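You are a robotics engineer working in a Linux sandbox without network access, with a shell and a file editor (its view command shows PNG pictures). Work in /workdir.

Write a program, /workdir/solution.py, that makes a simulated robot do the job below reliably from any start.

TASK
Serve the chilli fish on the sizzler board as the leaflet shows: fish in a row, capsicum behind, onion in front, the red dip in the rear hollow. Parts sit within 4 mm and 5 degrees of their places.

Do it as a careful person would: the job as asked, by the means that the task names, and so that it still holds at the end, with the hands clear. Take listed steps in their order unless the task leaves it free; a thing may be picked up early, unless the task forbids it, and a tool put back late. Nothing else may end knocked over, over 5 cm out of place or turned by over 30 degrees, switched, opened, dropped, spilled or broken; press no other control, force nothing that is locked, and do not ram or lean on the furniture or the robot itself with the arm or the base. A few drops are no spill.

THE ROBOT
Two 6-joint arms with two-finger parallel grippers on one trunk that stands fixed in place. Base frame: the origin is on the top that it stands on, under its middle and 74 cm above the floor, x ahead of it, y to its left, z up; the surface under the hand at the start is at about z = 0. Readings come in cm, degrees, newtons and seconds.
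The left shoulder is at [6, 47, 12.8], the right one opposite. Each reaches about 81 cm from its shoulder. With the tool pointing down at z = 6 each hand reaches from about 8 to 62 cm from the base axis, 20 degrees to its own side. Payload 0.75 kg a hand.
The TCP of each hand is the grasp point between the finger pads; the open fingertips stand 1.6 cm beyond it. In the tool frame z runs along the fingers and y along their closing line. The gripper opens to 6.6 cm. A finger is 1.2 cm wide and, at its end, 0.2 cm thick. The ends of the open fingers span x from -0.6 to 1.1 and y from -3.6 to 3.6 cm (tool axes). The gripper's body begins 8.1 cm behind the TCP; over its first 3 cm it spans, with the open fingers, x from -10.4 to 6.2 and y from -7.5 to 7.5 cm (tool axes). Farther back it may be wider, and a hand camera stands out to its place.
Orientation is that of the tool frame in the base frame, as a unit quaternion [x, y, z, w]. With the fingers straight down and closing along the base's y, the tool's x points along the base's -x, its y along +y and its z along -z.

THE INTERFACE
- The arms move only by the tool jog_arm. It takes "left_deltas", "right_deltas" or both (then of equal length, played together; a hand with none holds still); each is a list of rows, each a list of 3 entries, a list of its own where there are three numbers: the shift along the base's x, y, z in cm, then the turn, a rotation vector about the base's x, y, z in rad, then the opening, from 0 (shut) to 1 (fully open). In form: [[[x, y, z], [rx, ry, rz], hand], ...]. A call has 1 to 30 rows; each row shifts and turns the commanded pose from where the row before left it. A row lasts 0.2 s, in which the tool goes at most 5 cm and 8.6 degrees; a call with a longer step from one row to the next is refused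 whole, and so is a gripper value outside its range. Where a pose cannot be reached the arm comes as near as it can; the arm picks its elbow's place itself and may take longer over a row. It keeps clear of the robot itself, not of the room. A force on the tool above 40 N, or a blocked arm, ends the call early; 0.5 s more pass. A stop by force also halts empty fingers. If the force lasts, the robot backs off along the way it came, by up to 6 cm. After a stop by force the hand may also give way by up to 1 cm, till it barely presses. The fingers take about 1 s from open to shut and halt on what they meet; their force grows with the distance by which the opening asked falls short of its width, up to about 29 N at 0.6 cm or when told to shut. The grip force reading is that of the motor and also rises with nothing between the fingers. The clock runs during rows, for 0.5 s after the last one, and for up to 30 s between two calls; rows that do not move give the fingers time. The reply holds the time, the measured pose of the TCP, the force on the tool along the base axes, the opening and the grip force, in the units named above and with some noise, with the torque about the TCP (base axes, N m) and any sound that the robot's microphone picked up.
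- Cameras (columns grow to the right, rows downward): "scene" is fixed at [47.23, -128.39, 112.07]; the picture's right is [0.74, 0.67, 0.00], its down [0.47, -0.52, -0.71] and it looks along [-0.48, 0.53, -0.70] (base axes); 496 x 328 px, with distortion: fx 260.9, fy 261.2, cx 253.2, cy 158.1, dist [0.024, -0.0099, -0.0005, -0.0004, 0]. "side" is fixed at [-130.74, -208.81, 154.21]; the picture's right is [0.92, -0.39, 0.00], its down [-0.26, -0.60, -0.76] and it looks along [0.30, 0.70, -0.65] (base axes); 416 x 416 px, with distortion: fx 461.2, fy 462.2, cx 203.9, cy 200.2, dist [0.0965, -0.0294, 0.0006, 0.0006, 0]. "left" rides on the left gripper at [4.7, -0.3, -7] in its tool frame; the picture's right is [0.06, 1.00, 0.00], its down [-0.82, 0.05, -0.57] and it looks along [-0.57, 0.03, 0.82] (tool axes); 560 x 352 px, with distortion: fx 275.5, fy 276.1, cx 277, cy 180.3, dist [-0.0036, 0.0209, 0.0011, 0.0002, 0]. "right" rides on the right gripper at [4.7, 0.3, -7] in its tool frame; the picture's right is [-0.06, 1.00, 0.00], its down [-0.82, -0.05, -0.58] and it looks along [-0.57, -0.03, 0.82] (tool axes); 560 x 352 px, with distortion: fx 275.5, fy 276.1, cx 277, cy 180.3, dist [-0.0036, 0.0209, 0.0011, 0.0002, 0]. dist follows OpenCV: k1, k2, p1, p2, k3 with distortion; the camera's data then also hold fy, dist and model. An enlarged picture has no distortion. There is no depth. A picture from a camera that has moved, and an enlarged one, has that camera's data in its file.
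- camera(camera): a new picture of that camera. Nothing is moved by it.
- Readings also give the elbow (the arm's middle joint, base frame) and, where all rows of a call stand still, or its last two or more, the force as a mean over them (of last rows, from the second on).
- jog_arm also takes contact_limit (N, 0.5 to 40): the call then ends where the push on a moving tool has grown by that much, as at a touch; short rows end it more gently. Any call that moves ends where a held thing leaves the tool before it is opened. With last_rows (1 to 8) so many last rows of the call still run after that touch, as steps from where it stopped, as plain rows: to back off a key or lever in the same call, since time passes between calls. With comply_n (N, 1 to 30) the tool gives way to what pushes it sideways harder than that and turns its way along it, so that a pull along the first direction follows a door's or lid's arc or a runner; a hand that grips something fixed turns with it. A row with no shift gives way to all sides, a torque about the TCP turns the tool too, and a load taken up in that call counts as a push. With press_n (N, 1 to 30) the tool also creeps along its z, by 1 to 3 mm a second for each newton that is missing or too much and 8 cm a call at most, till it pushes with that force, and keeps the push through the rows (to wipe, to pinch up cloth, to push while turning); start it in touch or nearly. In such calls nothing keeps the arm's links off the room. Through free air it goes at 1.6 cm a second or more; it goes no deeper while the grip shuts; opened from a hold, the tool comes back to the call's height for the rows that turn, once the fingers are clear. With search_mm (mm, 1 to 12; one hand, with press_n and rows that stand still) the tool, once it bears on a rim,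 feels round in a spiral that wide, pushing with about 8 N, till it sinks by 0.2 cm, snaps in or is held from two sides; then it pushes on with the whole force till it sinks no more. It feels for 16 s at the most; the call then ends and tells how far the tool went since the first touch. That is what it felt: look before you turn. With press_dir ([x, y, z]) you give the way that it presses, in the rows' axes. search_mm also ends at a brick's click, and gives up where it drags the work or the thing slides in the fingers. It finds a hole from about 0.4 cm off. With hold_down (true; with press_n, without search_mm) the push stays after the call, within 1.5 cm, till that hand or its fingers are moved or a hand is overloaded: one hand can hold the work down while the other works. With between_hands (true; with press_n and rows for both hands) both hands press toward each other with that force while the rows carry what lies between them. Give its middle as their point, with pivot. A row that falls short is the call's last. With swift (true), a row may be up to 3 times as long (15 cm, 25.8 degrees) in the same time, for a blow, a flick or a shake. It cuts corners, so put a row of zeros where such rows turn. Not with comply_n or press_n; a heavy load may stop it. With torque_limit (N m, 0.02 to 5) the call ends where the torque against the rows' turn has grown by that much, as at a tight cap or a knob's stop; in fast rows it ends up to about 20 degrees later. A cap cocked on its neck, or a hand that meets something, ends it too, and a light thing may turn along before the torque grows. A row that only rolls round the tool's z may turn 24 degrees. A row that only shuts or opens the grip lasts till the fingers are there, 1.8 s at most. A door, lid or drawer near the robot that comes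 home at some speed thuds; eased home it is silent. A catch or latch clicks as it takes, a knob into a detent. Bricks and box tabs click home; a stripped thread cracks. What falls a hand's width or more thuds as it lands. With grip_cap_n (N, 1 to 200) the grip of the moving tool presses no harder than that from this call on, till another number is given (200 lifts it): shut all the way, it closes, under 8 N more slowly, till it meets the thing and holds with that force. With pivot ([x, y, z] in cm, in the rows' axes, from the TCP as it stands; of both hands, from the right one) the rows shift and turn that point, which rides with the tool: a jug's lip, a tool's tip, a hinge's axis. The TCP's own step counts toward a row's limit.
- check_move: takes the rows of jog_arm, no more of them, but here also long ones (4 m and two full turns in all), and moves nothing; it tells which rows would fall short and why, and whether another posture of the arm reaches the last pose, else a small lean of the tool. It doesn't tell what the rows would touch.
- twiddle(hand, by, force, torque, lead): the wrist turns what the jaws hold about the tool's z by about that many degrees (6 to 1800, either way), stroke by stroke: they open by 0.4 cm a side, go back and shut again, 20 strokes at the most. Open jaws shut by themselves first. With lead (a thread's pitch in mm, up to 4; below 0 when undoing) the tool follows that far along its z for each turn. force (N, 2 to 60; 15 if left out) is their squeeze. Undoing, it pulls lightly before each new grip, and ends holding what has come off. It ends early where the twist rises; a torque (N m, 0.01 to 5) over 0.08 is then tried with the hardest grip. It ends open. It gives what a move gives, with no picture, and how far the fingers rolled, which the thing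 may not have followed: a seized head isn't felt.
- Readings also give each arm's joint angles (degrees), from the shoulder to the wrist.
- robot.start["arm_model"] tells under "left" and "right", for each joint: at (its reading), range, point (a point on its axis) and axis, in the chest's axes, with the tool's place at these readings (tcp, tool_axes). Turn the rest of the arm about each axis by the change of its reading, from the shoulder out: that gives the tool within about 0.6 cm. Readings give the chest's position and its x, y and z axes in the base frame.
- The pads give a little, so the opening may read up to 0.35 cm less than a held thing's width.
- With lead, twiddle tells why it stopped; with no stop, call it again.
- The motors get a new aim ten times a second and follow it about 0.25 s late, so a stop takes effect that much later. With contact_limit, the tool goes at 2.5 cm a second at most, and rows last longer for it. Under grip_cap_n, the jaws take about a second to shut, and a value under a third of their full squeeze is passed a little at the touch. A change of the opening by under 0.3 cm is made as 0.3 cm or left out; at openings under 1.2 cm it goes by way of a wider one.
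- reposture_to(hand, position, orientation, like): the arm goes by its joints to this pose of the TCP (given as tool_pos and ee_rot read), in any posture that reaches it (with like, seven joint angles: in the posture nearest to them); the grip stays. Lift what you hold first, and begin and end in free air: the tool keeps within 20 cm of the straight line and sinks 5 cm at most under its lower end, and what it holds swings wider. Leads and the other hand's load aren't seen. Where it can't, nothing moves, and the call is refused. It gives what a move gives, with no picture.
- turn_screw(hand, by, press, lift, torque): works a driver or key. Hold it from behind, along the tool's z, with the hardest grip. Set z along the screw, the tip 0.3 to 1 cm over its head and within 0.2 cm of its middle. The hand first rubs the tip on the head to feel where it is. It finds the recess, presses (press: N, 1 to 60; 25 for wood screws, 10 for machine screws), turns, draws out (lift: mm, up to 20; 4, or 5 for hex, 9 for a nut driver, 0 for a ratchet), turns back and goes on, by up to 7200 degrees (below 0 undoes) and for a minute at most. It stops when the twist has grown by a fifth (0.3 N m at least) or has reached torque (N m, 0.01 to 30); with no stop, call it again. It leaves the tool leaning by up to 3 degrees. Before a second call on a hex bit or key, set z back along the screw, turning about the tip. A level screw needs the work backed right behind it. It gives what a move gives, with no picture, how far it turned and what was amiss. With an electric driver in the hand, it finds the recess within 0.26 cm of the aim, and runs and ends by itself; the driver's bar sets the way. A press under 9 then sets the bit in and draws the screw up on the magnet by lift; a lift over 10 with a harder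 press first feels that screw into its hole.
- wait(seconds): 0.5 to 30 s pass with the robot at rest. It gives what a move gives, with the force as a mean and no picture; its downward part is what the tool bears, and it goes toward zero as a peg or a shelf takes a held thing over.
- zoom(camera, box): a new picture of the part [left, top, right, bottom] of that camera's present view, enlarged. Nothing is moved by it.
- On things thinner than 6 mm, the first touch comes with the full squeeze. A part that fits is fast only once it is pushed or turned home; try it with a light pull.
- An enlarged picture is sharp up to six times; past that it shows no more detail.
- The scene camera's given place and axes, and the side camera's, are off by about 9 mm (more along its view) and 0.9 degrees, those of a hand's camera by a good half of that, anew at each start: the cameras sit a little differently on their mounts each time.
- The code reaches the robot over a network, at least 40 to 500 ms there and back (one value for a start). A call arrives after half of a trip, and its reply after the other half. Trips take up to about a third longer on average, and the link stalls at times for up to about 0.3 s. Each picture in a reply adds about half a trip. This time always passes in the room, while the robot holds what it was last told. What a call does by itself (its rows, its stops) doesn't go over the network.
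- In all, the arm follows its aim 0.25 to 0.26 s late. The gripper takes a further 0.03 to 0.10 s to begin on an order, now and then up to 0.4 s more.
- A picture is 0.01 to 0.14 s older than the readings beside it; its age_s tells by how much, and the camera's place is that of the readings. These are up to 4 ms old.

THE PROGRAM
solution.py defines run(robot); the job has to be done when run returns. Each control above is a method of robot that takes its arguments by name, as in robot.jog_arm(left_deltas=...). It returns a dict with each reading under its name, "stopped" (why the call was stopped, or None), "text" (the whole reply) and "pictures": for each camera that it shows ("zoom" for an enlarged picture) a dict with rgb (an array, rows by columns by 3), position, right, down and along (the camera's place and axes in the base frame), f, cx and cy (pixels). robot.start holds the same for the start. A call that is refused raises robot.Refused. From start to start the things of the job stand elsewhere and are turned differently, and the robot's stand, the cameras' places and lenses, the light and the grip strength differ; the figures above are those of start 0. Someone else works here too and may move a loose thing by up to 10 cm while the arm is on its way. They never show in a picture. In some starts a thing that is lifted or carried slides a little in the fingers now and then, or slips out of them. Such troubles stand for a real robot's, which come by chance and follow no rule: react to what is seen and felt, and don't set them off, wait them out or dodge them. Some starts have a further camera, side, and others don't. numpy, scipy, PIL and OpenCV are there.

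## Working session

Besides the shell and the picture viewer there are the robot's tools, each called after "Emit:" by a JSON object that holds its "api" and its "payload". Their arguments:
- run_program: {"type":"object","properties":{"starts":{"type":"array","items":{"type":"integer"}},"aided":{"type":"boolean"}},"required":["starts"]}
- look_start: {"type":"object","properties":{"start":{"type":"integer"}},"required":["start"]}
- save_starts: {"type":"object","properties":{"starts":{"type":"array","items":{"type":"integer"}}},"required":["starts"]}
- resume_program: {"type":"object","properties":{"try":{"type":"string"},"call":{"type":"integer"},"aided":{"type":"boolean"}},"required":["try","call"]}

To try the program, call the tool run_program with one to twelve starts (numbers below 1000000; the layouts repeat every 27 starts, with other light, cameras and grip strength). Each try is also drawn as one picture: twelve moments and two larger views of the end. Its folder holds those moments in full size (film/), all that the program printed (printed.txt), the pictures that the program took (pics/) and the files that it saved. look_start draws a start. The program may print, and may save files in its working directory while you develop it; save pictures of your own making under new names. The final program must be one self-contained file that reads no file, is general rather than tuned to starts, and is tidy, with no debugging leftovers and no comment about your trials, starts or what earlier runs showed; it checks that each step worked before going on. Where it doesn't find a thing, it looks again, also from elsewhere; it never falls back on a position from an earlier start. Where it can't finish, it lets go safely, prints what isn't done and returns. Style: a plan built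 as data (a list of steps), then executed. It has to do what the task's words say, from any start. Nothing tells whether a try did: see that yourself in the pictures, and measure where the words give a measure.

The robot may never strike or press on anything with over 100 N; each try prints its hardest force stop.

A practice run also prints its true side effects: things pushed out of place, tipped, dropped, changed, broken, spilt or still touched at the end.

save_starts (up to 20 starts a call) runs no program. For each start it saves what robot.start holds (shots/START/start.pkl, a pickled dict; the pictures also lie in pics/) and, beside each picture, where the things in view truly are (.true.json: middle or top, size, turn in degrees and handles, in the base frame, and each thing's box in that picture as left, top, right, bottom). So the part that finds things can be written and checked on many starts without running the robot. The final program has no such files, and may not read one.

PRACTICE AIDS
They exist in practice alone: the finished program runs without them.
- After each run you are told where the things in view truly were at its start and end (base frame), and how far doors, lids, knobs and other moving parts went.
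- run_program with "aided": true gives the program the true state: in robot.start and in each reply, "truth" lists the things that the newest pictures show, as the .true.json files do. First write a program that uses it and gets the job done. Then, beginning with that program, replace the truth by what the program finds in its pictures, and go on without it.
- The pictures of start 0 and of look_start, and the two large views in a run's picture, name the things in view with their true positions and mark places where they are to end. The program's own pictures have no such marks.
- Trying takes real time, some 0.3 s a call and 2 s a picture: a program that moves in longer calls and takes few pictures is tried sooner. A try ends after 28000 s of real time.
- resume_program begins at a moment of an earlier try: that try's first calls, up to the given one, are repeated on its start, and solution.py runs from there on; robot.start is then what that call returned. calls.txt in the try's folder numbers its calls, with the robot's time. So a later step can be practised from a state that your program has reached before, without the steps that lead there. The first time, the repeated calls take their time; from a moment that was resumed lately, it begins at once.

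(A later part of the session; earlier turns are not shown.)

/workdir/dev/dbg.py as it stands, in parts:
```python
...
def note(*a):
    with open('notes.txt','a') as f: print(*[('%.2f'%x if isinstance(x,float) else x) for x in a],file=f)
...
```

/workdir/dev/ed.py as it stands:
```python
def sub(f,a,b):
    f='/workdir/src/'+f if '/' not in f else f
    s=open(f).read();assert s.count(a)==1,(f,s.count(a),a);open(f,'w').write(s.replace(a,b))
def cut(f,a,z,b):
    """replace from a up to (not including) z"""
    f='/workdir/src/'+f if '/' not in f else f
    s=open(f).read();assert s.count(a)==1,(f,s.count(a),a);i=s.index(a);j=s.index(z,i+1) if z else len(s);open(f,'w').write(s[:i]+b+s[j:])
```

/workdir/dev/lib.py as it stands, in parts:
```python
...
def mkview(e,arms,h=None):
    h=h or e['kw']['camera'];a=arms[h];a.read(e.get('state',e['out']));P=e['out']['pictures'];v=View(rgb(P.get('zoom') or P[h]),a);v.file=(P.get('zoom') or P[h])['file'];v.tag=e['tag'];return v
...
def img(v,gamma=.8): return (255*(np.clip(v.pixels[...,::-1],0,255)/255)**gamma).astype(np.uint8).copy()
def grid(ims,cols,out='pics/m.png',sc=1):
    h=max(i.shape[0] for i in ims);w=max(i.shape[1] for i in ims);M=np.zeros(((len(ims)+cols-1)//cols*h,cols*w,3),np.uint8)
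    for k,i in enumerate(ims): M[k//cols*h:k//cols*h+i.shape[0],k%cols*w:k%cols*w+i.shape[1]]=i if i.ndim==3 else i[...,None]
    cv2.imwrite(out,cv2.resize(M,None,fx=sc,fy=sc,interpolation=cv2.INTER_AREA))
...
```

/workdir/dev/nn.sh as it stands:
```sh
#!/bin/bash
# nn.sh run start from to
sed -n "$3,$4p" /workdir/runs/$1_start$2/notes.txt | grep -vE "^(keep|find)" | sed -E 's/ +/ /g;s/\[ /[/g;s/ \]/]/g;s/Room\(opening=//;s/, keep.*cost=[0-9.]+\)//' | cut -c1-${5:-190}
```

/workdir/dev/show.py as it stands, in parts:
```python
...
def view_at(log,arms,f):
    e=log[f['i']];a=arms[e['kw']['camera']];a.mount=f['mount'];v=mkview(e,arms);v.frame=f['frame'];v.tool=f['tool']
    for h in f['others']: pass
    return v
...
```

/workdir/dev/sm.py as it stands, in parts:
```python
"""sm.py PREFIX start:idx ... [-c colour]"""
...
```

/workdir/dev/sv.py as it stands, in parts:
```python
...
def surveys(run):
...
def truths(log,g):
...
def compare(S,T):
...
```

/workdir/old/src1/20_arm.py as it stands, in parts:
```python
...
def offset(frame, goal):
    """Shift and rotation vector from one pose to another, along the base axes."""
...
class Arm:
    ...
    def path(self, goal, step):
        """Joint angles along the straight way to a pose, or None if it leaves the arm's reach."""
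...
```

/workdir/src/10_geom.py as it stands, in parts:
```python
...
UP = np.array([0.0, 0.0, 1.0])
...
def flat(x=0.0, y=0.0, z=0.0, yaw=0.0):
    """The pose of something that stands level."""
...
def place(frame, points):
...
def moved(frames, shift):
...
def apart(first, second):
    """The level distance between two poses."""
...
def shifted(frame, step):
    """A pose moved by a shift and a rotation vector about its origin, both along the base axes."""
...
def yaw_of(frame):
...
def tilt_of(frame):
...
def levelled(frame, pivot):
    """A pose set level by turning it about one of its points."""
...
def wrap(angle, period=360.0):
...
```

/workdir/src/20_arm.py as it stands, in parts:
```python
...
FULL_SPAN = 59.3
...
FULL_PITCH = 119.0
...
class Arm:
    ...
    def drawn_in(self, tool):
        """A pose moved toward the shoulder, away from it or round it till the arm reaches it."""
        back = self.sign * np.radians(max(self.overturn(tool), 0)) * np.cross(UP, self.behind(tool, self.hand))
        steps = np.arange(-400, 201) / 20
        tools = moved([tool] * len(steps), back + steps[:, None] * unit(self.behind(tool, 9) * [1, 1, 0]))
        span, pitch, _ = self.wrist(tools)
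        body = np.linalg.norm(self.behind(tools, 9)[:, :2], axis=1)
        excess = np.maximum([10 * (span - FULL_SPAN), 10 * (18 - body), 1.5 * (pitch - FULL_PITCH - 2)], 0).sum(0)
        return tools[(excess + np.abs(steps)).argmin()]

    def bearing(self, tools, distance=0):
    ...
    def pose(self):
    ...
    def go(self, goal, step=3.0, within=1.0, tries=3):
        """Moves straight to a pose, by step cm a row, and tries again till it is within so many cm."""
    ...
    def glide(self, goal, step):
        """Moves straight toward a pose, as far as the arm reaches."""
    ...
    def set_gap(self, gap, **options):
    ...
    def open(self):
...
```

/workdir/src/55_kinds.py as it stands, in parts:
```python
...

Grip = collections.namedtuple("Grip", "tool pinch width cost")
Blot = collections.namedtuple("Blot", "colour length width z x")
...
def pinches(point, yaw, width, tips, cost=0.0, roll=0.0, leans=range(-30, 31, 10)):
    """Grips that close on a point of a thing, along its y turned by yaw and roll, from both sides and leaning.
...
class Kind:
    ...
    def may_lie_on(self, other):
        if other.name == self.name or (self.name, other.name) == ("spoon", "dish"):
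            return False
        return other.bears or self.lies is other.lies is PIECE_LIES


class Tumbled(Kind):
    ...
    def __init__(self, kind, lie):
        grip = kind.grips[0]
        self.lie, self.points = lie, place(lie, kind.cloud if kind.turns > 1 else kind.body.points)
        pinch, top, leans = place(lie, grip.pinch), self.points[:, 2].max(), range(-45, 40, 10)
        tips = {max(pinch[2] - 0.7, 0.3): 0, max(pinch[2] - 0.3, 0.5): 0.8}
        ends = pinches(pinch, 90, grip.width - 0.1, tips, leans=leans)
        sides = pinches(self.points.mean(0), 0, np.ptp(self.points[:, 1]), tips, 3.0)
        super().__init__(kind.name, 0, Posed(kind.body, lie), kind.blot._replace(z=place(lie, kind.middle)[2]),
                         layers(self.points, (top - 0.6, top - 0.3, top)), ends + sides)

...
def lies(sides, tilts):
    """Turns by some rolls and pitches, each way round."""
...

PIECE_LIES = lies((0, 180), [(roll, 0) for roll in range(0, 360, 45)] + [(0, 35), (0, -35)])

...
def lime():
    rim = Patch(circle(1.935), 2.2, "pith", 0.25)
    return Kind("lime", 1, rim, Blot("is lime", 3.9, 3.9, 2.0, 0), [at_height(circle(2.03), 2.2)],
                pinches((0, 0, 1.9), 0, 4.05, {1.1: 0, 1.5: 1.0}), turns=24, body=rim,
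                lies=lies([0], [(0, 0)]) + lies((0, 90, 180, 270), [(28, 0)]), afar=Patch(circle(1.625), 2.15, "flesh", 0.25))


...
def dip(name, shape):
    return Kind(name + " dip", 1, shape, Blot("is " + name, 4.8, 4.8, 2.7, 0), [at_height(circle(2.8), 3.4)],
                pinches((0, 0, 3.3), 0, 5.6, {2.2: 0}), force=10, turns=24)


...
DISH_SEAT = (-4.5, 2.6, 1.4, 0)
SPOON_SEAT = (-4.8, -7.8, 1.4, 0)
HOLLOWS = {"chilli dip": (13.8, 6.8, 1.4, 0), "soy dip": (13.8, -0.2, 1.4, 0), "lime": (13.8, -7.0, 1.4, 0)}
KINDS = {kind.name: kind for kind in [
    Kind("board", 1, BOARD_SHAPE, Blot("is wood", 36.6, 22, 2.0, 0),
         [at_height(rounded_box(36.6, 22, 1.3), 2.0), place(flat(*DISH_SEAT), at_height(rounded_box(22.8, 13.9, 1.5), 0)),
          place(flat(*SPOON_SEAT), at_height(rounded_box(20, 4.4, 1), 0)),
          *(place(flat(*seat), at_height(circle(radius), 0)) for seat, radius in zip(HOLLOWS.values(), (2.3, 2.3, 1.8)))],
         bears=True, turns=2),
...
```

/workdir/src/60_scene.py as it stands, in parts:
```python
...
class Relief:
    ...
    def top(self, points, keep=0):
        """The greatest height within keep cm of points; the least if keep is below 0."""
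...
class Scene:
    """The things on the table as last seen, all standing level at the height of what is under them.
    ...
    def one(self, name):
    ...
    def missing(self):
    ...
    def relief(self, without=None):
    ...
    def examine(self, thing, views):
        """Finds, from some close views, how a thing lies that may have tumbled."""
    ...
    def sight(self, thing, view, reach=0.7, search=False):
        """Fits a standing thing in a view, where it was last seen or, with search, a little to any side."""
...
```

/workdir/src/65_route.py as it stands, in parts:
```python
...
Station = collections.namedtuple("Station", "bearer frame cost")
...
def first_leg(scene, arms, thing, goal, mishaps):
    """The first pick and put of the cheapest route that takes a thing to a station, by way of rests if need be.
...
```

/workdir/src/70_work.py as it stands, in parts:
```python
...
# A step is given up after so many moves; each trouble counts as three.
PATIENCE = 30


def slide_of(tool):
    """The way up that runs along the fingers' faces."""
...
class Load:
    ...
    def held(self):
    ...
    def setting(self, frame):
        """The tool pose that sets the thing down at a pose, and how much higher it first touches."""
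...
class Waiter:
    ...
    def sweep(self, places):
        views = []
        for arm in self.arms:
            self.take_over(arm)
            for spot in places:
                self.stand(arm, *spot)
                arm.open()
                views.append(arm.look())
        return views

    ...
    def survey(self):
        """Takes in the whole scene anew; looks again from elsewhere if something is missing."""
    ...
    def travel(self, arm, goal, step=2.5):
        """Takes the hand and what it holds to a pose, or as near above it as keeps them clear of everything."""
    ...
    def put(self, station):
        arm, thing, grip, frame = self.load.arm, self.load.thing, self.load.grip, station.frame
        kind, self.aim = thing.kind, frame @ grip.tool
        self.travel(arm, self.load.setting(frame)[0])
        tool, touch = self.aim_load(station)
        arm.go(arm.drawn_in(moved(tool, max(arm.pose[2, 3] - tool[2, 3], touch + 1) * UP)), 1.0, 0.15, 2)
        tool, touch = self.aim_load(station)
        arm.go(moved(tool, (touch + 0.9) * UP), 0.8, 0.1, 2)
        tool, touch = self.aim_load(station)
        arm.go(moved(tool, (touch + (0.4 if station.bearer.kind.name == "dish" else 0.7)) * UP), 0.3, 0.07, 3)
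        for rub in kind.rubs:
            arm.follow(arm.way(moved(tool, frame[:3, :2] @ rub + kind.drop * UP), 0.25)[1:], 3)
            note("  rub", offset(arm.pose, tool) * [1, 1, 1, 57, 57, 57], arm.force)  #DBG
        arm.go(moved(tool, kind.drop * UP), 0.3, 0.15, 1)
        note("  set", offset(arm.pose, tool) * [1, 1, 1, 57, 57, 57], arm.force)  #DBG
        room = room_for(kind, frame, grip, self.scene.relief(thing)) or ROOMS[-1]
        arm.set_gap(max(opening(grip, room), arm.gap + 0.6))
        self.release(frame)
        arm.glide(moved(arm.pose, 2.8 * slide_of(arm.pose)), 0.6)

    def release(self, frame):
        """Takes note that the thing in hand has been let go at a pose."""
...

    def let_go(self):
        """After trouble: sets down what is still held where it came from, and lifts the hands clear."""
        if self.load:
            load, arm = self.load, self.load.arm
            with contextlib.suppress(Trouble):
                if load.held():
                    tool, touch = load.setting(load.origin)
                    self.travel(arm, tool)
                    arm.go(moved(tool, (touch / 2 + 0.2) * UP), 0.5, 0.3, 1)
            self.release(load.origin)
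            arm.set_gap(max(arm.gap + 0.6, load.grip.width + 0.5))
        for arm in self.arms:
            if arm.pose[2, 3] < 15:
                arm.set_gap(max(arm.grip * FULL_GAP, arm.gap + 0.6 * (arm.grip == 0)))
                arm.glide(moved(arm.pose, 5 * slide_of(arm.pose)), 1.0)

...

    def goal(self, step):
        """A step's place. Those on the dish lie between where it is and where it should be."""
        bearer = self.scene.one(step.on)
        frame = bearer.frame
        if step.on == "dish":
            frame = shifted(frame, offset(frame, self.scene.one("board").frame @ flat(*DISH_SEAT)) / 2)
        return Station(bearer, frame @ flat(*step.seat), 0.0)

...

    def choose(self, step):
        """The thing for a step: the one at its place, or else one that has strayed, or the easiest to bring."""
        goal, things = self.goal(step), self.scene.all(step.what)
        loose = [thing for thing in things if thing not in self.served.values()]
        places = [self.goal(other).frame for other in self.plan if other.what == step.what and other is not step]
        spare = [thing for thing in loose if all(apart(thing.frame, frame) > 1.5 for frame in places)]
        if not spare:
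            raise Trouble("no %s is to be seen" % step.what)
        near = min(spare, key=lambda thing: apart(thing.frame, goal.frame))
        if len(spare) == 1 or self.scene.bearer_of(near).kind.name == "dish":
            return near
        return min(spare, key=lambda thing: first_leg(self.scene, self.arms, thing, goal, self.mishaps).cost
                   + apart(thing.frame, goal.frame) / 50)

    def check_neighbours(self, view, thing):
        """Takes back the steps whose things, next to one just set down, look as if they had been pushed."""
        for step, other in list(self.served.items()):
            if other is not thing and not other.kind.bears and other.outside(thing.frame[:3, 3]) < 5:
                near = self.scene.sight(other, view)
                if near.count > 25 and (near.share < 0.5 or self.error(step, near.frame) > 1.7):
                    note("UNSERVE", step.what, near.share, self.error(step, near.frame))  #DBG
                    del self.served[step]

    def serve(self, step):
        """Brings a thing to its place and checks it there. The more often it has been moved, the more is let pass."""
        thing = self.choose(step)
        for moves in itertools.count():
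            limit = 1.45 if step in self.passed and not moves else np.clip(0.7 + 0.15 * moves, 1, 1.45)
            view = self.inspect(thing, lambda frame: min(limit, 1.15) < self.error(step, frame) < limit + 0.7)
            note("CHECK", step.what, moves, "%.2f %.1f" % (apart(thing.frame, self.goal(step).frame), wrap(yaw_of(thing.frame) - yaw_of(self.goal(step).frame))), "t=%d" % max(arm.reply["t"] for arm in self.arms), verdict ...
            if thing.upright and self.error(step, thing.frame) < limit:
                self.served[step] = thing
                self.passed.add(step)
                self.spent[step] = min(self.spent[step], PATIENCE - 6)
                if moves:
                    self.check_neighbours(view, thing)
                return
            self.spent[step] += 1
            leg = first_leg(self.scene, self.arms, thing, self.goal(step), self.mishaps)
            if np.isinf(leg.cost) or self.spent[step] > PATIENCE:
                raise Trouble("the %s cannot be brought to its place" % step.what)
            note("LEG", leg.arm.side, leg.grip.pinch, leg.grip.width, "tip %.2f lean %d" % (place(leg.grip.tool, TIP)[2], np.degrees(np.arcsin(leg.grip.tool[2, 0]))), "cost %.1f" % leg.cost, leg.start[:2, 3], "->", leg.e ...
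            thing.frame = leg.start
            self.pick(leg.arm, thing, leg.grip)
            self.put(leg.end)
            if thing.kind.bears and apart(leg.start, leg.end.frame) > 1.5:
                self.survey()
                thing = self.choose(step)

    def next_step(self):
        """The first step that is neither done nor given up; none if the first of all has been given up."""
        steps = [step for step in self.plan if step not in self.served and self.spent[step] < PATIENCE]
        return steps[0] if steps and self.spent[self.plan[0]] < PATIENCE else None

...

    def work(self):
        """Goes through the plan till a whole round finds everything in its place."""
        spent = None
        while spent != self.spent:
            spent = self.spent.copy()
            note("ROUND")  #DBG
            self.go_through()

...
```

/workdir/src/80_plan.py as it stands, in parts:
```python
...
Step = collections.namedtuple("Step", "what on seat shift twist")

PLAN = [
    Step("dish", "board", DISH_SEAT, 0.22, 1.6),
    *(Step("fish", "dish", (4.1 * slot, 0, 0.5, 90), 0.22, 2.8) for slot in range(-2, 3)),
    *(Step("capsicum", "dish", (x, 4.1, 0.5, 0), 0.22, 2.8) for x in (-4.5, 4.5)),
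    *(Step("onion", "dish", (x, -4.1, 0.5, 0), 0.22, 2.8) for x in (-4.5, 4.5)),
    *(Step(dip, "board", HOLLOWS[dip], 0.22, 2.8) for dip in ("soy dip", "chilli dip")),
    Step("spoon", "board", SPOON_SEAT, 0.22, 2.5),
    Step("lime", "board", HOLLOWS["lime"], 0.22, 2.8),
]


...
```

```bash
cd /workdir && for k in "soy dip" "chilli dip" lime spoon dish fish capsicum onion; do echo "$k: $(cat runs/020_*/notes.txt | grep "measure $k" | sed -E "s/.*measure $k //" | awk '{print $1}' | sort -n | python3 -c "
import sys,numpy as np
x=np.array([float(l) for l in sys.stdin]);print(len(x),np.percentile(x,[0,3,10,25,50,90]).round(2))")"; done; dev/nn.sh 020 33 440 486 200; dev/nn.sh 020 33 1013 1064 200; grep -E "soy" runs/020_start33/notes.txt | sed -n 1,60p | cut -c1-100
```

```text
soy dip: 52 [0.31 0.34 0.81 0.94 0.98 0.99]
chilli dip: 46 [0.91 0.95 0.96 0.97 0.98 0.99]
lime: 39 [0.93 0.93 0.96 0.97 0.98 0.99]
spoon: 53 [0.7  0.71 0.73 0.76 0.8  0.97]
dish: 50 [0.96 0.96 0.99 0.99 0.99 0.99]
fish: 225 [0.04 0.82 0.85 0.88 0.9  0.93]
capsicum: 100 [0.   0.92 0.93 0.95 0.96 0.98]
onion: 124 [0.11 0.57 0.66 0.95 0.96 0.98]
 measure soy dip 0.95 51 0.01 [34.11 25.22 0.47] 24.5 TRUE-est [0.13 -0.16 -0.07] yaw -113.7 tilt 0 pic 601
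CHECK soy dip 0 41.35 118.7 t=1177 far
LEG left [0. 0. 3.3] 5.60 tip 2.41 lean 20 cost 12.0 [34.11 25.22] -> [23.48 -10.84 2.] 85 tilt 0
 home soy dip 0.90 51 0.01 [34.14 25.24 0.42] 24.5 TRUE-est [0.1 -0.19 -0.02] yaw -113.7 tilt 0 pic 603
 home soy dip 0.99 51 0.01 [34.08 25.21 0.43] 24.5 TRUE-est [0.16 -0.15 -0.03] yaw -113.7 tilt 0 pic 607
 home soy dip 0.97 51 0.01 [34.14 25.23 0.44] 24.5 TRUE-est [0.1 -0.17 -0.04] yaw -113.7 tilt 0 pic 609
 at 0.7 [0.09 0.07 0.12 -0. -0.01 0.01] [0.4 0.2 1.4]
 shut 5.43 5.60 10.20
 feel 0.98 49 0.03 [-0.02 -0.03 -0. 0.02 0.04 -0.] tilt 0.4 gap 5.43 TRUE-est [0.19 -0.15 0.04] yaw -113.8 tilt 0 pic 613
TROUBLE soy dip the left arm was stopped (stopped in row 11 (left hand): the held thing left the tool; the commanded pose is now the measured one)
SURVEY, missing ['soy dip']
TROUBLE soy dip no soy dip is to be seen
 examine onion best 0.86 tilt 11 upright 0.86 [30.78 6.92 2.28] TRUE-est [0.19 -0.18 -0.32] yaw 3.6 tilt 2 pic 1477
 align dish 0.92 19 0.08 [-0.03 0.02 0.01 -0.01 0.05 -0.09]
 measure onion 0.44 9 0.14 [30.92 6.72 1.89] -97.7 TRUE-est [0.17 -0.08 0.06] yaw 1.6 tilt 2 pic 1479
 align dish 0.80 16 0.12 [-0.03 0.03 0.02 0.03 -0.01 0.05]
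 measure onion 0.58 13 0.13 [31.1 6.63 1.83] -94.6 TRUE-est [-0.01 0. 0.12] yaw -1.6 tilt 0 pic 1481
CHECK onion 0 0.12 -0.8 t=3014 (-0.1 0.2 0.0|-3|0)
 align dish 0.83 17 0.07 [0. -0.01 -0. -0.01 0.01 0.]
 measure soy dip 0.35 41 0.04 [28.15 7.22 2.02] 4.2 TRUE-est [0.14 -0.78 1.48] yaw -79.3 tilt 5 pic 1483
 align dish 0.99 25 0.09 [0.07 -0.02 0. 0.03 0.02 -0.02]
 measure soy dip 0.33 39 0.05 [28.48 6.5 2.01] 4.2 TRUE-est [-0.19 -0.06 1.49] yaw -79.3 tilt 5 pic 1486
 align dish 0.98 28 0.07 [0.06 -0.01 -0.01 0.01 0.02 0.03]
 measure soy dip 0.31 41 0.03 [27.91 6.39 2.04] 4.2 TRUE-est [0.38 0.05 1.46] yaw -79.3 tilt 5 pic 1488
TROUBLE soy dip the soy dip is not where it was
SURVEY, missing ['soy dip']
 align tray 0.98 46 0.08 [0.06 -0.03 0. -0.02 -0.03 -0.06]
 measure chilli dip 0.98 51 0.01 [43.13 25.3 0.48] -12.9 TRUE-est [0.11 -0.19 -0.08] yaw -76.3 tilt 0 pic 1544
CHECK chilli dip 0 42.17 81.3 t=3146 far
LEG left [0. 0. 3.3] 5.60 tip 2.41 lean 20 cost 12.7 [43.13 25.3] -> [23.5 -10.86 2.] -124 tilt 0
 home chilli dip 0.87 51 0.01 [42.99 25.28 0.46] 2.1 TRUE-est [0.25 -0.17 -0.06] yaw -91.3 tilt 0 pic 1547
 home chilli dip 0.88 51 0.01 [43.15 25.29 0.48] 2.1 TRUE-est [0.09 -0.18 -0.08] yaw -91.3 tilt 0 pic 1550
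 home chilli dip 0.90 51 0.01 [43.14 25.29 0.42] 2.1 TRUE-est [0.11 -0.18 -0.02] yaw -91.3 tilt 0 pic 1552
 at 0.7 [-0.05 0.06 -0.01 0. 0. 0.] [-1.1 0.5 0.3]
 shut 5.51 5.60 9.90
GO FAILED 1556 [-0.19 0.07 -0.05 -0.13 -0.05 0.03] [42.85 25.25 6.2] [0. 0.5 -2.] 0.0 [37.36 11.78 110. -21.13 44.59 -130.03]
keep soy dip []
find soy dip 0.77 [34.  25.2] 0.82
keep soy dip [0.91]
keep soy dip [0.89]
   measure soy dip 0.95 51 0.01 [34.11 25.22  0.47] 24.5 TRUE-est [ 0.13 -0.16 -0.07] yaw -113.7 til
CHECK soy dip 0 41.35 118.7 t=1177 far
   home soy dip 0.90 51 0.01 [34.14 25.24  0.42] 24.5 TRUE-est [ 0.1  -0.19 -0.02] yaw -113.7 tilt 0
   home soy dip 0.99 51 0.01 [34.08 25.21  0.43] 24.5 TRUE-est [ 0.16 -0.15 -0.03] yaw -113.7 tilt 0
   home soy dip 0.97 51 0.01 [34.14 25.23  0.44] 24.5 TRUE-est [ 0.1  -0.17 -0.04] yaw -113.7 tilt 0
TROUBLE soy dip the left arm was stopped (stopped in row 11 (left hand): the held thing left the too
keep soy dip [0.09]
find soy dip 0.68 [28.4  6. ] 0.34
keep soy dip [0.1]
find soy dip 0.63 [28.4  6. ] 0.45
SURVEY, missing ['soy dip']
TROUBLE soy dip no soy dip is to be seen
keep soy dip []
find soy dip 0.68 [28.4  6. ] 0.34
keep soy dip []
find soy dip 0.62 [28.4  6. ] 0.46
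keep soy dip [0.36]
find soy dip 0.70 [28.4  6.4] 0.35
keep soy dip [0.43]
find soy dip 0.63 [28.4  6. ] 0.43
SURVEY, missing ['soy dip']
TROUBLE soy dip no soy dip is to be seen
keep soy dip []
find soy dip 0.69 [28.4  6. ] 0.33
keep soy dip []
find soy dip 0.64 [28.4  6. ] 0.41
SURVEY, missing ['soy dip']
TROUBLE soy dip no soy dip is to be seen
keep soy dip []
find soy dip 0.68 [28.4  6. ] 0.34
keep soy dip []
find soy dip 0.64 [28.4  6. ] 0.44
SURVEY, missing ['soy dip']
TROUBLE soy dip no soy dip is to be seen
keep soy dip []
find soy dip 0.68 [28.4  6. ] 0.36
keep soy dip []
find soy dip 0.62 [28.4  6. ] 0.45
SURVEY, missing ['soy dip']
TROUBLE soy dip no soy dip is to be seen
keep soy dip []
find soy dip 0.69 [28.4  6. ] 0.34
keep soy dip []
find soy dip 0.63 [28.4  6. ] 0.46
keep soy dip [0.33]
find soy dip 0.67 [28.8  6. ] 0.33
keep soy dip [0.46]
find soy dip 0.62 [28.4  6. ] 0.45
keep soy dip [0.34]
find soy dip 0.70 [28.4  6. ] 0.35
keep soy dip [0.45]
find soy dip 0.64 [28.4  6. ] 0.44
SURVEY, missing ['soy dip']
keep soy dip []
find soy dip 0.70 [28.4  6. ] 0.33
keep soy dip []
```

```bash
cd /workdir && python3 - <<'E'
import sys;sys.path.insert(0,'dev')
from ed import *
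# reach under load
sub('20_arm.py','''        """A pose moved toward the shoulder, away from it or round it till the arm reaches it."""
''','''        """A pose moved toward the shoulder, away from it or round it till the arm reaches it. A load shortens it."""
''')
sub('20_arm.py','''        excess = np.maximum([10 * (span - FULL_SPAN), 10 * (18 - body), 1.5 * (pitch - FULL_PITCH - 2)], 0).sum(0)
        return tools[(excess + np.abs(steps)).argmin()]
''','''        excess = [10 * (span + (self.grip == 0) - FULL_SPAN), 10 * (18 - body), 1.5 * (pitch - FULL_PITCH - 2)]
        return tools[(np.maximum(excess, 0).sum(0) + np.abs(steps)).argmin()]
''')
sub('70_work.py','''        arm.go(moved(tool, (touch + 0.9) * UP), 0.8, 0.1, 2)
''','''        arm.go(arm.drawn_in(moved(tool, (touch + 0.9) * UP)), 0.8, 0.1, 2)
''')
sub('70_work.py','''        arm.go(moved(tool, (touch + (0.4 if station.bearer.kind.name == "dish" else 0.7)) * UP), 0.3, 0.07, 3)
''','''        hover = 0.4 if station.bearer.kind.name == "dish" else 0.7
        arm.go(arm.drawn_in(moved(tool, (touch + hover) * UP)), 0.3, 0.07, 3)
''')
# let go
cut('70_work.py','    def let_go(self):','        for arm in self.arms:\n            if arm.pose[2, 3] < 15','''    def put_back(self):
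        """Lowers the thing in hand to where it came from or, failing that, where it is. Gives its pose."""
        load, arm = self.load, self.load.arm
        with contextlib.suppress(Trouble):
            tool, touch = load.setting(load.origin)
            self.travel(arm, tool)
            arm.go(moved(tool, (touch / 2 + 0.2) * UP), 0.5, 0.3, 1)
            return load.origin
        frame = levelled(arm.pose @ load.hold, load.grip.pinch)
        frame[2, 3] = self.scene.relief(load.thing).top(place(frame, load.thing.kind.cloud)).max()
        if load.held():
            with contextlib.suppress(Trouble):
                arm.glide(moved(load.setting(frame)[0], 0.3 * UP), 0.5)
        return frame

    def let_go(self):
        """After trouble: sets down what is still held, and lifts the hands clear."""
        if load := self.load:
            self.release(self.put_back() if load.held() else load.origin)
            load.arm.set_gap(max(load.arm.gap + 0.6, load.grip.width + 0.5))
''')
# acceptance
cut('70_work.py','    def goal(self, step):','    def choose','''    def places(self, step):
        """A step's place by its bearer as that stands, and by the board."""
        bearers = [self.scene.one(step.on).frame, self.scene.one("board").frame @ flat(*DISH_SEAT)]
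        return [frame @ flat(*step.seat) for frame in bearers[:1 + (step.on == "dish")]]

    def goal(self, step):
        places = self.places(step)
        return Station(self.scene.one(step.on), shifted(places[0], offset(places[0], places[-1]) / 2), 0.0)

    def error(self, step, frame):
        """How far a pose is off a step's place, as a multiple of what the step allows."""
        twists = [abs(wrap(yaw_of(frame) - yaw_of(goal))) * (KINDS[step.what].turns == 1) for goal in self.places(step)]
        return max(max(apart(frame, goal) for goal in self.places(step)) / step.shift, max(twists) / step.twist)

''')
sub('70_work.py','limit = 1.45 if step in self.passed and not moves else np.clip(0.7 + 0.15 * moves, 1, 1.45)','limit = LENIENCE if step in self.passed and not moves else np.clip(0.85 + 0.07 * moves, 1, LENIENCE)')
sub('70_work.py','min(limit, 1.15) < self.error(step, frame) < limit + 0.7','min(limit, 1.05) < self.error(step, frame) < limit + 0.5')
sub('70_work.py','self.error(step, near.frame) > 1.7','self.error(step, near.frame) > 1.5')
sub('70_work.py','PATIENCE = 30\n','PATIENCE = 30\n# By what factor a thing may be farther off than its step allows, once it has been passed or moved often.\nLENIENCE = 1.25\n')
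cut('80_plan.py','PLAN = [','\n\ndef run','''PLAN = [
    Step("dish", "board", DISH_SEAT, 0.23, 1.25),
    *(Step("fish", "dish", (4.1 * slot, 0, 0.5, 90), 0.275, 3.0) for slot in range(-2, 3)),
    *(Step("capsicum", "dish", (x, 4.1, 0.5, 0), 0.275, 3.0) for x in (-4.5, 4.5)),
    *(Step("onion", "dish", (x, -4.1, 0.5, 0), 0.275, 3.0) for x in (-4.5, 4.5)),
    *(Step(dip, "board", HOLLOWS[dip], 0.25, 3.0) for dip in ("soy dip", "chilli dip")),
    Step("spoon", "board", SPOON_SEAT, 0.25, 2.5),
    Step("lime", "board", HOLLOWS["lime"], 0.25, 3.0),
]
''')
# dropped things first
cut('70_work.py','    def next_step(self):','    def work','''    def next_step(self, urgent):
        """The first step that is neither done nor given up; none if the first of all has been given up."""
        steps = [step for step in urgent + self.plan if step not in self.served and self.spent[step] < PATIENCE]
        return steps[0] if steps and self.spent[self.plan[0]] < PATIENCE else None

    def go_through(self):
        """Does or checks each step of the plan in its order.

        After trouble it looks round and goes on from there, first of all with what may have been dropped.
        """
        self.served, unsure, urgent = {}, self.scene is None, []
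        while step := self.next_step(urgent):
            try:
                if unsure:
                    self.let_go()
                    self.survey()
                else:
                    self.serve(step)
                    urgent = []
                unsure = False
            except Trouble as trouble:
                note("TROUBLE", step.what, trouble)  #DBG
                self.spent[step] += 3
                self.mishaps.append(self.aim)
                self.troubles[step], unsure = trouble, True
                urgent = [step] if self.load else urgent

''')
# dips that land raised or askew
sub('55_kinds.py','''                pinches((0, 0, 3.3), 0, 5.6, {2.2: 0}), force=10, turns=24)''','''                pinches((0, 0, 3.3), 0, 5.6, {2.2: 0}), force=10, turns=24, body=shape, lies=LEVEL_LIES)''')
sub('55_kinds.py','''PIECE_LIES = lies(''','''LEVEL_LIES = [flat(), flat(z=1.6)]
PIECE_LIES = lies(''')
sub('55_kinds.py','lies=lies([0], [(0, 0)]) + lies(','lies=LEVEL_LIES + lies(')
sub('55_kinds.py','''        if other.name == self.name or (self.name, other.name) == ("spoon", "dish"):
            return False
        return other.bears or self.lies is other.lies is PIECE_LIES
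''','''        if other.name == self.name or (self.name, other.name) in LOOKALIKES:
            return False
        return other.bears or bool(self.lies and other.lies is PIECE_LIES)
''')
sub('55_kinds.py','''Grip = collections''','''# Kinds whose colour is also found on another.
LOOKALIKES = [("spoon", "dish"), ("lime", "capsicum")]

Grip = collections''')
sub('55_kinds.py','(top - 0.6, top - 0.3, top)), ends + sides)','(top - 0.6, top - 0.3, top)), ends + sides, kind.force)')
E
cat dev/sv.py dev/show.py | head -80
```

```text
"""surveys of a run against the truth"""
from lib import *
import lib,os
NOTES=[]
lib.note=lambda *a:NOTES.append(a)
def surveys(run):
    log=load(run);arms=mkarms(log);cam=[i for i,e in enumerate(log) if e['call']=='camera']
    SURVEYS=lib.SURVEYS if run[5:8]>'018' else [[(22, 12, 0, -12), (38, 16, 0, -6), (41, 34, 0, -6), (24, 32, 0, -12), (25, 52, 0, -12), (41, 52, 0, -6)]]
    def at(i):
        h=log[i]['kw']['camera'];p=np.array(log[i].get('state',log[i]['out'])[h+'_tool_pos'])*[1,1 if h=='left' else -1,1]
        for k,S in enumerate(SURVEYS):
            for j,s in enumerate(S):
                if np.hypot(p[0]-s[0],p[1]-s[1])<3 and abs(p[2]-22.5)<3: return h,k,j
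    A=[at(i) for i in cam];G=[]
    for k in range(len(cam)-11):
        if A[k]==('left',0,0) and A[k+11]==('right',0,5) and A[k+5]==('left',0,5): G.append(cam[k:k+12])
    f=run+'/cal2.pkl'
    if not os.path.exists(f):
        M={}
        for x in pickle.load(open(run+'/fits.pkl','rb')): M[log[x['i']]['kw']['camera']]=x['mount']
        l=[l for l in open(run+'/notes.txt') if l.startswith('board')][0];b=[np.radians(np.array(s.split(']')[0].split(),float)) for s in l.split('[')[-2:]]
        pickle.dump({h:(M[h],x) for h,x in zip(('left','right'),b)},open(f,'wb'))
    for h,c in pickle.load(open(f,'rb')).items(): arms[h].mount,arms[h].bias=c
    return log,arms,G
def truths(log,g):
    T=[]
    for i in g:
        for t in log[i]['out'].get('truth') or []:
            if not any(t['name']==u['name'] and np.linalg.norm(np.subtract(t['centre'],u['centre']))<1 for u in T): T.append(t)
    return T
def compare(S,T):
    s=''
    for k in KINDS.values():
        C=[t for t in T if k.name in t['name']];F=S.all(k.name)
        for t in C:
            d=[np.hypot(*(x.frame[:2,3]-t['centre'][:2])) for x in F]
            if not d or min(d)>1.5: s+=' MISS %s%s t%d'%(k.name,t['centre'],t['tilt']);continue
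            x=F[np.argmin(d)];F.remove(x);y=wrap(yaw_of(x.frame)-t['yaw'],360/k.turns)
            if k.turns<3 and abs(y)>10: s+=' YAW %s%s %d t%d'%(k.name,t['centre'],y,t['tilt'])
            if abs(x.frame[2,3]-t['foot_top_z'][0])>.25: s+=' Z %s %.1f/%.1f'%(k.name,x.frame[2,3],t['foot_top_z'][0])
        for x in F:
            if k.name!='tray': s+=' EXTRA %s%s'%(k.name,x.frame[:2,3].round(0))
    return s
if __name__=='__main__':
    for run in sorted(glob.glob('runs/%s*'%sys.argv[1])):
        log,arms,G=surveys(run);S=None;n=int(sys.argv[2]) if len(sys.argv)>2 else 3
        for k in sorted(set(np.linspace(0,len(G)-1,n).astype(int))):
            g=G[k];t0=time.time();S=Scene([mkview(log[i],arms) for i in g],S if len(sys.argv)>3 else None);print(run[-7:],k,g[0],'%.0fs'%(time.time()-t0),compare(S,truths(log,g)),flush=True)
from lib import *
def views_of(run):
    log=load(run);arms=mkarms(log);F=pickle.load(open(run+'/fits.pkl','rb'));return log,arms,F
def view_at(log,arms,f):
    e=log[f['i']];a=arms[e['kw']['camera']];a.mount=f['mount'];v=mkview(e,arms);v.frame=f['frame'];v.tool=f['tool']
    for h in f['others']: pass
    return v
def shape_of(f):
    sh=KINDS[f['kind']].shape
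    if f.get('trace'): t=Trace.__new__(Trace);t.points,t.normals=f['trace'];t.colour=sh.colour;return t
    return sh
def overlay(log,arms,F,i,k=1,col=None):
    fs=[f for f in F if f['i']==i];v=view_at(log,arms,fs[0])
    im=img(v) if col is None else cv2.cvtColor(np.uint8(np.clip(v.colour(col),0,1)*255),cv2.COLOR_GRAY2BGR)
    im=cv2.resize(im,None,fx=k,fy=k,interpolation=cv2.INTER_CUBIC)
    for f in fs:
        v.frame=f['frame'];sh=shape_of(f);fr=f['found'][0];P,N=sh.outline(v,fr)
        mask=np.zeros(v.hidden.shape,np.uint8)
        for h in f['others']: cv2.fillConvexPoly(mask,np.int32(np.clip(h,-20000,20000)),1)
        m=match_outline(sh,v,fr,4,np.maximum(v.hidden,cv2.dilate(mask,np.ones((5,5),np.uint8))))
        dots(im,v.project(place(fr,P)),(255,80,0),k);dots(im,m.pixels,(0,255,0),k)
    cv2.putText(im,str(i),(5,18),0,.6,(255,255,255),2);return im
if __name__=='__main__':
    run=sorted(glob.glob('runs/*'+sys.argv[1]))[-1];log,arms,F=views_of(run)
    I=[int(x) for x in sys.argv[2:]];grid([overlay(log,arms,F,i) for i in I],2 if len(I)>1 else 1)
```

```bash
cd /workdir && cat > dev/z2.py <<'E'
from show import *
import lib
import sv
lib.note=lambda *a:print(*a) if 'dip' in str(a[1]) or 'exam' in str(a[0]) else None;lib.truly=lambda *a:''
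run='runs/020_start33'
log,arms,G=sv.surveys(run);g=[g for g in G if g[0]>620][0];V=[mkview(log[i],arms) for i in g]
S=Scene(V,None,True);print(g[0],sv.compare(S,sv.truths(log,g)),S.missing())
F=pickle.load(open(run+'/fits.pkl','rb'))
V=[]
for i in (1483,1486,1488):
    f=[f for f in F if f['i']==i][-1];V.append(view_at(log,arms,f))
print([t for t in log[1483]['out']['truth'] if 'soy' in t['name']])
t=S.one('soy dip');print(t.frame[:3,3]);S.examine(t,V);print(t.upright,tilt_of(t.kind.lie),t.frame,t.kind.lie)
g=first_leg(S,list(arms.values()),t,None,[]);print(' leg %.1f %s w%.1f -> %s tilt %d'%(g.cost,g.arm.side,g.grip.width,g.end.frame[:3,3],tilt_of(g.end.frame@t.kind.lie)),g.grip.pinch,g.grip.tool)
for v in V: print(S.sight(t,v)[1:])
grid([img(v) for v in V],2)
E
python3 dev/z2.py
```

```text
keep chilli dip []
find chilli dip 0.81 [43.2 25.2] 0.79
keep soy dip []
find soy dip 0.68 [28.4  6. ] 0.34
672  Z soy dip 2.0/3.2 YAW onion[30.8, 7.0, 2.8] -164 t0 []
[{'name': 'glass of soy dip', 'centre': [28.0, 6.8, 5.2], 'size': [5.6, 5.6, 3.4], 'yaw': -75.0, 'tilt': 5, 'foot_top_z': [3.2, 7.2]}]
[28.4  6.   2. ]
   examine soy dip best 0.66 tilt 9 upright 0.66 [28.507  6.441  3.416] 
False 9.130628189980206 [[-0.058  0.998  0.    28.079]
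 [-0.998 -0.058  0.     6.466]
 [ 0.     0.     1.     1.85 ]
 [ 0.     0.     0.     1.   ]] [[-0.263 -0.965 -0.     0.   ]
 [ 0.952 -0.26  -0.159  0.428]
 [ 0.153 -0.042  0.987  1.566]
 [ 0.     0.     0.     1.   ]]
 leg 5.1 left w5.5 -> [22.59  40.463 -0.978] tilt 0 [-0.    -0.095  4.824] [[-0.    -1.    -0.    -0.   ]
 [-0.996  0.    -0.087  0.243]
 [ 0.087  0.    -0.996  5.744]
 [ 0.     0.     0.     1.   ]]
(np.float64(0.2461818945469242), np.int64(42), np.float64(0.06642923931983574))
(np.float64(0.7101094201206711), np.int64(40), np.float64(0.05241998601172942))
(np.float64(0.5264681967028736), np.int64(41), np.float64(0.025837615418676914))
```

```bash
cd /workdir && dev/nn.sh 020 36 548 600 170; echo; dev/nn.sh 020 43 570 584 170; echo; dev/nn.sh 020 34 345 354 170
```

```text
 align board 0.50 10 0.30 [-0.08 -0.01 0. -0. 0.01 -0.03]
 home chilli dip 0.93 52 0.02 [28.27 -6.41 1.91] 65.2 TRUE-est [-0.02 0.05 0.09] yaw -116.0 tilt 0 pic 708
 at 0.7 [0.02 0.03 -0. -0. 0. 0.01] [0.3 -0.5 0.8]
 shut 5.31 5.60 9.40
 feel 0.93 47 0.03 [-0.01 -0.03 0.1 0.23 0.25 -0.] tilt 0.4 gap 5.31 TRUE-est [-0.02 0.06 -0.02] yaw -116.1 tilt 0 pic 713
 feel 0.88 46 0.03 [0.05 0. 0.17 -0.86 -0.97 -0.] tilt 1.4 gap 5.31 TRUE-est [-0.17 -0.05 -0.2] yaw -117.1 tilt 1 pic 715
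 align dish 0.52 11 0.12 [-0.04 0.23 0.05 0.17 -0.02 0.09]
 align board 0.97 83 0.03 [0.06 0.01 -0.01 0.32 -0.07 0.07]
 put [-0.14 0.07 -4.34 0.5 -0.46 0.31] 0.00
 feel 0.92 46 0.03 [0.04 -0.01 0.17 -0.73 -0.97 -0.] tilt 1.4 gap 5.31 TRUE-est [-0.09 -0.13 -0.22] yaw -116.4 tilt 0 pic 718
 align dish 0.53 11 0.12 [-0.07 0.21 0.05 0.14 -0.01 0.08]
 align board 0.97 76 0.04 [0.11 0.02 0.03 0.06 0.11 -0.05]
 put [0.18 0.03 -4.34 -0.27 0.3 -0.2] 0.00
 feel 0.99 47 0.03 [-0.01 0.02 0.02 -0.87 -0.37 0.] tilt 1.3 gap 5.31 TRUE-est [0.07 -0.1 -0.02] yaw -116.4 tilt 1 pic 721
 align dish 0.39 8 0.15 [-0.15 0.19 0.06 0.18 -0.01 0.13]
 align board 0.97 76 0.04 [-0.09 -0.06 -0.01 0.01 -0.07 0.03]
 put [0.16 -0.05 -0.67 0.33 -0.2 -0.18] 0.00
 set [0.15 0.02 -0.03 0.09 0.02 -0.07] [0.9 -0.3 6.8]
 align dish 0.39 8 0.12 [-0.09 0.24 0.04 0.12 0.03 0.1]
 align board 0.98 96 0.04 [0.05 0.08 0.06 -0.06 -0.08 0.25]
 measure chilli dip 0.96 51 0.01 [43.2 -9.51 1.31] -174.8 TRUE-est [-0.09 -0.05 0.09] yaw -117.0 tilt 0 pic 730
CHECK chilli dip 2 0.04 -90.0 t=1457 (0.1 -0.1 0.0|0|0)
 align tray 0.99 102 0.05 [0.17 -0.11 0.03 0.17 -0.33 0.21]
 measure spoon 0.71 50 0.07 [47.58 -43.56 0.01] 179.7 TRUE-est [-0.56 -0.27 -0.02] yaw -1.6 tilt 0 pic 732
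CHECK spoon 0 55.26 -95.4 t=1461 far
LEG right [2.3 0. 1.] 1.40 tip 0.85 lean -10 cost 16.7 [47.58 -43.56] -> [27. 7.73 1.4] -84 tilt 0
 home spoon 0.81 28 0.08 [47.32 -43.76 -0.04] 178.9 TRUE-est [-0.3 -0.07 0.03] yaw -0.7 tilt 0 pic 734
 home spoon 0.96 32 0.09 [47.66 -43.64 -0.1] 178.8 TRUE-est [-0.65 -0.19 0.09] yaw -0.6 tilt 0 pic 738
 home spoon 0.97 31 0.09 [47.61 -43.7 -0.1] 178.7 TRUE-est [-0.6 -0.23 0.09] yaw -0.5 tilt 0 pic 741
 at 0.2 [-0.34 -0.07 -0.7 -0. 0.02 0.] [-8.5 1.1 38.4]
TROUBLE spoon the fingers do not get down beside the spoon
SURVEY, missing []
 align tray 0.99 33 0.05 [0.02 0.06 0. -0. 0. -0.01]
 measure spoon 0.86 51 0.06 [47.61 -43.68 -0.] 179.0 TRUE-est [-0.62 -0.35 -0.01] yaw -0.9 tilt 0 pic 775
CHECK spoon 0 55.39 -96.1 t=1543 far
LEG right [3.8 0. 1.] 1.40 tip 0.85 lean -10 cost 17.5 [47.61 -43.69] -> [26.99 7.72 1.4] -84 tilt 0
 home spoon 0.82 35 0.09 [47.42 -43.82 0.09] 178.9 TRUE-est [-0.42 -0.22 -0.1] yaw -0.8 tilt 0 pic 777
 home spoon 0.64 37 0.11 [47.38 -43.75 0.18] 178.3 TRUE-est [-0.39 -0.29 -0.19] yaw -0.1 tilt 0 pic 780
 home spoon 0.62 30 0.20 [48.5 -42.43 0.02] 178.8 TRUE-est [-1.5 -1.61 -0.03] yaw -0.6 tilt 0 pic 783
 at 0.2 [-0.17 0.03 -0.29 -0. 0.01 0.] [-2.7 -5.6 16.6]
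 shut 1.32 1.40 13.10
 feel 0.74 15 0.20 [-0.01 -0.15 -0. -0.6 34.81 -2.07] tilt 35.2 gap 1.32 TRUE-est [0.42 1.32 1.11] yaw 2.0 tilt 16 pic 790

 measure spoon 0.83 87 0.03 [26.34 8.21 1.4] -97.3 TRUE-est [0. 0.11 -0.01] yaw -0.4 tilt 0 pic 699
CHECK spoon 1 0.43 -0.6 t=1253 (0.3 -0.0 0.0|-1|0)
LEG left [2.3 0. 0.9] 1.40 tip 0.40 lean 0 cost 5.0 [26.34 8.21] -> [26.38 8.64 1.4] -96 tilt 0
 align dish 0.55 11 0.18 [0.05 -0.05 0.06 -0.05 -0.32 -0.01]
 align board 0.96 65 0.24 [0.01 -0.08 0.03 -0.15 -0.15 0.05]
 home spoon 0.67 49 0.05 [26.46 8.37 1.4] -97.3 TRUE-est [-0.12 -0.04 -0.01] yaw -0.4 tilt 0 pic 701
 align dish 0.55 10 0.23 [-0.03 -0.02 -0. -0.02 0. 0.03]
 align board 0.98 33 0.30 [-0.14 0.02 0.01 -0.03 0.02 -0.07]
 home spoon 0.62 49 0.04 [26.5 8.83 1.4] -97.3 TRUE-est [-0.16 -0.5 -0.01] yaw -0.4 tilt 0 pic 704
 align dish 0.47 10 0.22 [0.04 -0.15 0.02 -0.12 -0.01 0.15]
 align board 0.99 28 0.30 [-0.05 0.01 0. -0. 0.01 -0.01]
 home spoon 0.68 49 0.06 [26.34 7.42 1.33] -97.7 TRUE-est [0. 0.91 0.06] yaw -0.0 tilt 0 pic 706
 at 0.7 [-0.09 0.13 -0.33 0.01 0. 0.] [0.8 -0.5 -0.7]
TROUBLE spoon the fingers do not get down beside the spoon

 put [-0.57 0.18 -1.04 -0.21 0.26 -0.41] 0.03
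 feel 0.84 18 0.05 [-0.05 0.12 -0.19 -0.8 -1. -0.53] tilt 1.4 gap 2.20 TRUE-est [-0. 0.05 0.09] yaw -1.7 tilt 2 pic 482
 align dish 0.00 0 0.30 [0. 0. 0. 0. 0. 0.]
 align board 0.84 23 0.15 [0.44 -0.02 -0.09 -0.59 0.24 -0.51]
 put [0.55 0.1 -0.98 -0.44 0.13 -0.24] 0.03
 set [-0.08 -0.09 -0.05 -0.22 0.13 0.02] [-0.6 0.6 4.4]
 align dish 0.00 0 0.30 [0. 0. 0. 0. 0. 0.]
 align board 0.34 57 0.11 [-0.11 0.19 -0.02 -0.34 0.34 -1.27]
TROUBLE capsicum the board is not where it was
```

```bash
cd /workdir && python3 dev/sm.py 020 36:732,734,738,741,780,783 -n 2; dev/nn.sh 020 36 600 640 170; python3 - <<'E'
import pickle
L=pickle.load(open('/workdir/runs/020_start36/log.pkl','rb'))
for i in (0,732):
    for t in L[i]['out']['truth']:
        if 'spoon' in t['name'] or 'tray' in t['name']: print(i,t)
E
```

```text
 feel 0.74 15 0.20 [-0.01 -0.15 -0. -0.6 34.81 -2.07] tilt 35.2 gap 1.32 TRUE-est [0.42 1.32 1.11] yaw 2.0 tilt 16 pic 790
 feel 0.77 16 0.20 [0.26 0.01 -0.58 -34.46 -5.42 -1.5] tilt 35.8 gap 1.32 TRUE-est [-0.36 0.33 1.17] yaw 1.5 tilt 21 pic 793
 align dish 0.99 23 0.23 [0.22 0.02 0.03 0. -0.09 0.02]
 align board 0.65 27 0.22 [-0.04 0.01 0. 0.02 0. 0.05]
 put [-0.08 -0.02 -8.53 -0.07 -0.06 -0.28] 6.69
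 feel 0.81 18 0.20 [0.25 0.01 -0.59 -41.35 -6.6 -2.48] tilt 42.9 gap 1.32 TRUE-est [-0.31 0.62 1.56] yaw 2.6 tilt 21 pic 795
 align dish 0.99 24 0.23 [0.03 0.01 0. 0.01 0. 0.03]
 align board 0.69 26 0.22 [-0.04 0.01 0.01 0.02 0. 0.02]
 put [0.06 -0.05 -8.46 0.21 -0.27 0.89] 7.80
 feel 0.86 18 0.20 [0.26 0.02 -0.59 -41.24 -7.12 -2.81] tilt 42.8 gap 1.32 TRUE-est [-0.37 0.65 1.54] yaw 2.1 tilt 21 pic 797
 align dish 0.99 24 0.20 [0.03 0.02 0. 0.02 0.01 0.06]
 align board 0.70 27 0.22 [-0.05 -0.01 0. -0.02 -0. -0.08]
 put [0. -0. -8.46 0.02 0.11 0.12] 7.80
 set [0.01 0.02 -0.41 -0.15 0.06 0.24] [0.7 0.9 1.6]
 align dish 0.99 46 0.08 [0.05 0.06 0.02 0.13 -0.12 -0.04]
 align board 0.99 93 0.06 [-0.04 0.04 0.04 0.07 -0.02 -0.2]
 measure spoon 0.85 87 0.03 [26.8 7.5 1.42] -82.1 TRUE-est [0.05 0.16 -0.03] yaw -0.8 tilt 0 pic 805
 align dish 1.00 36 0.10 [-0.02 -0.06 0. -0.02 -0.09 -0.]
 align board 0.97 68 0.10 [0.04 0.01 -0. -0.07 0.16 0.05]
 measure spoon 0.83 87 0.03 [26.67 7.54 1.37] -82.3 TRUE-est [0.18 0.12 0.02] yaw -0.5 tilt 0 pic 807
 align dish 0.74 15 0.18 [0.23 0.04 0.01 0.01 -0.02 -0.08]
 align board 0.99 80 0.11 [0.03 -0.09 0.02 -0.2 -0.07 -0.23]
 measure spoon 0.78 87 0.03 [26.77 7.57 1.4] -82.2 TRUE-est [0.08 0.09 -0.01] yaw -0.7 tilt 0 pic 810
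CHECK spoon 1 0.30 2.7 t=1622 (0.0 -0.1 0.0|2|0)
LEG left [2.3 0. 0.9] 1.40 tip 0.40 lean 0 cost 5.0 [26.76 7.53] -> [26.99 7.72 1.4] -84 tilt 0
 align dish 0.93 18 0.13 [-0.11 0.17 -0.03 -0.03 0.03 0.17]
 align board 0.93 65 0.24 [-0.07 -0.1 0.05 -0.08 -0.44 0.09]
 home spoon 0.89 49 0.04 [26.84 7.82 1.4] -82.1 TRUE-est [0.01 -0.15 -0.01] yaw -0.8 tilt 0 pic 812
 align dish 0.50 10 0.21 [-0.04 -0. -0. -0.02 0.01 0.03]
 align board 0.97 25 0.30 [-0.14 -0.01 0.01 -0.01 0.01 -0.01]
 home spoon 0.79 49 0.04 [26.83 7.59 1.45] -82.1 TRUE-est [0.02 0.07 -0.06] yaw -0.8 tilt 0 pic 816
 align dish 0.50 10 0.20 [0. -0.01 0. -0.01 -0. 0.02]
 align board 1.00 20 0.30 [-0.1 -0.01 0.01 0. 0.01 0.01]
 home spoon 0.85 49 0.04 [26.83 7.57 1.43] -82.1 TRUE-est [0.02 0.09 -0.04] yaw -0.7 tilt 0 pic 818
 at 0.7 [0.01 -0.01 0.13 -0. -0. -0.] [0.3 0.7 1.2]
 shut 1.32 1.40 13.60
 feel 0.76 37 0.06 [-0.04 0.04 0.11 1.08 0.32 0.19] tilt 1.0 gap 1.32 TRUE-est [0.12 0.09 -0.17] yaw 0.1 tilt 0 pic 822
 feel 0.82 37 0.06 [-0.05 0.03 0.12 0.69 0.57 0.58] tilt 0.6 gap 1.32 TRUE-est [0.13 0.12 -0.19] yaw -0.3 tilt 0 pic 824
 put [-0.1 0.05 -1.96 0.09 0.05 -0.34] 0.06
 feel 0.86 38 0.06 [-0.04 0.03 0.16 1.01 0.29 0.54] tilt 0.9 gap 1.32 TRUE-est [0.18 0.08 -0.18] yaw -1.0 tilt 0 pic 826
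 put [0.05 -0.13 -1.72 -0.07 -0.12 -0.03] 0.09
0 {'name': 'black handled serving spoon', 'centre': [47.7, -43.6, 0.7], 'size': [18.8, 3.8, 1.4], 'yaw': 179.0, 'tilt': 0, 'foot_top_z': [0.0, 1.4]}
0 {'name': 'white food tray', 'centre': [37.5, -30.5, 0.7], 'size': [24.0, 30.0, 1.3], 'yaw': -90.0, 'tilt': 0, 'foot_top_z': [0.0, 1.3]}
732 {'name': 'black handled serving spoon', 'centre': [47.7, -43.6, 0.7], 'size': [18.8, 3.8, 1.4], 'yaw': 179.0, 'tilt': 0, 'foot_top_z': [0.0, 1.4]}
732 {'name': 'white food tray', 'centre': [37.4, -30.5, 0.7], 'size': [24.0, 30.0, 1.3], 'yaw': -90.0, 'tilt': 0, 'foot_top_z': [0.0, 1.3]}
```

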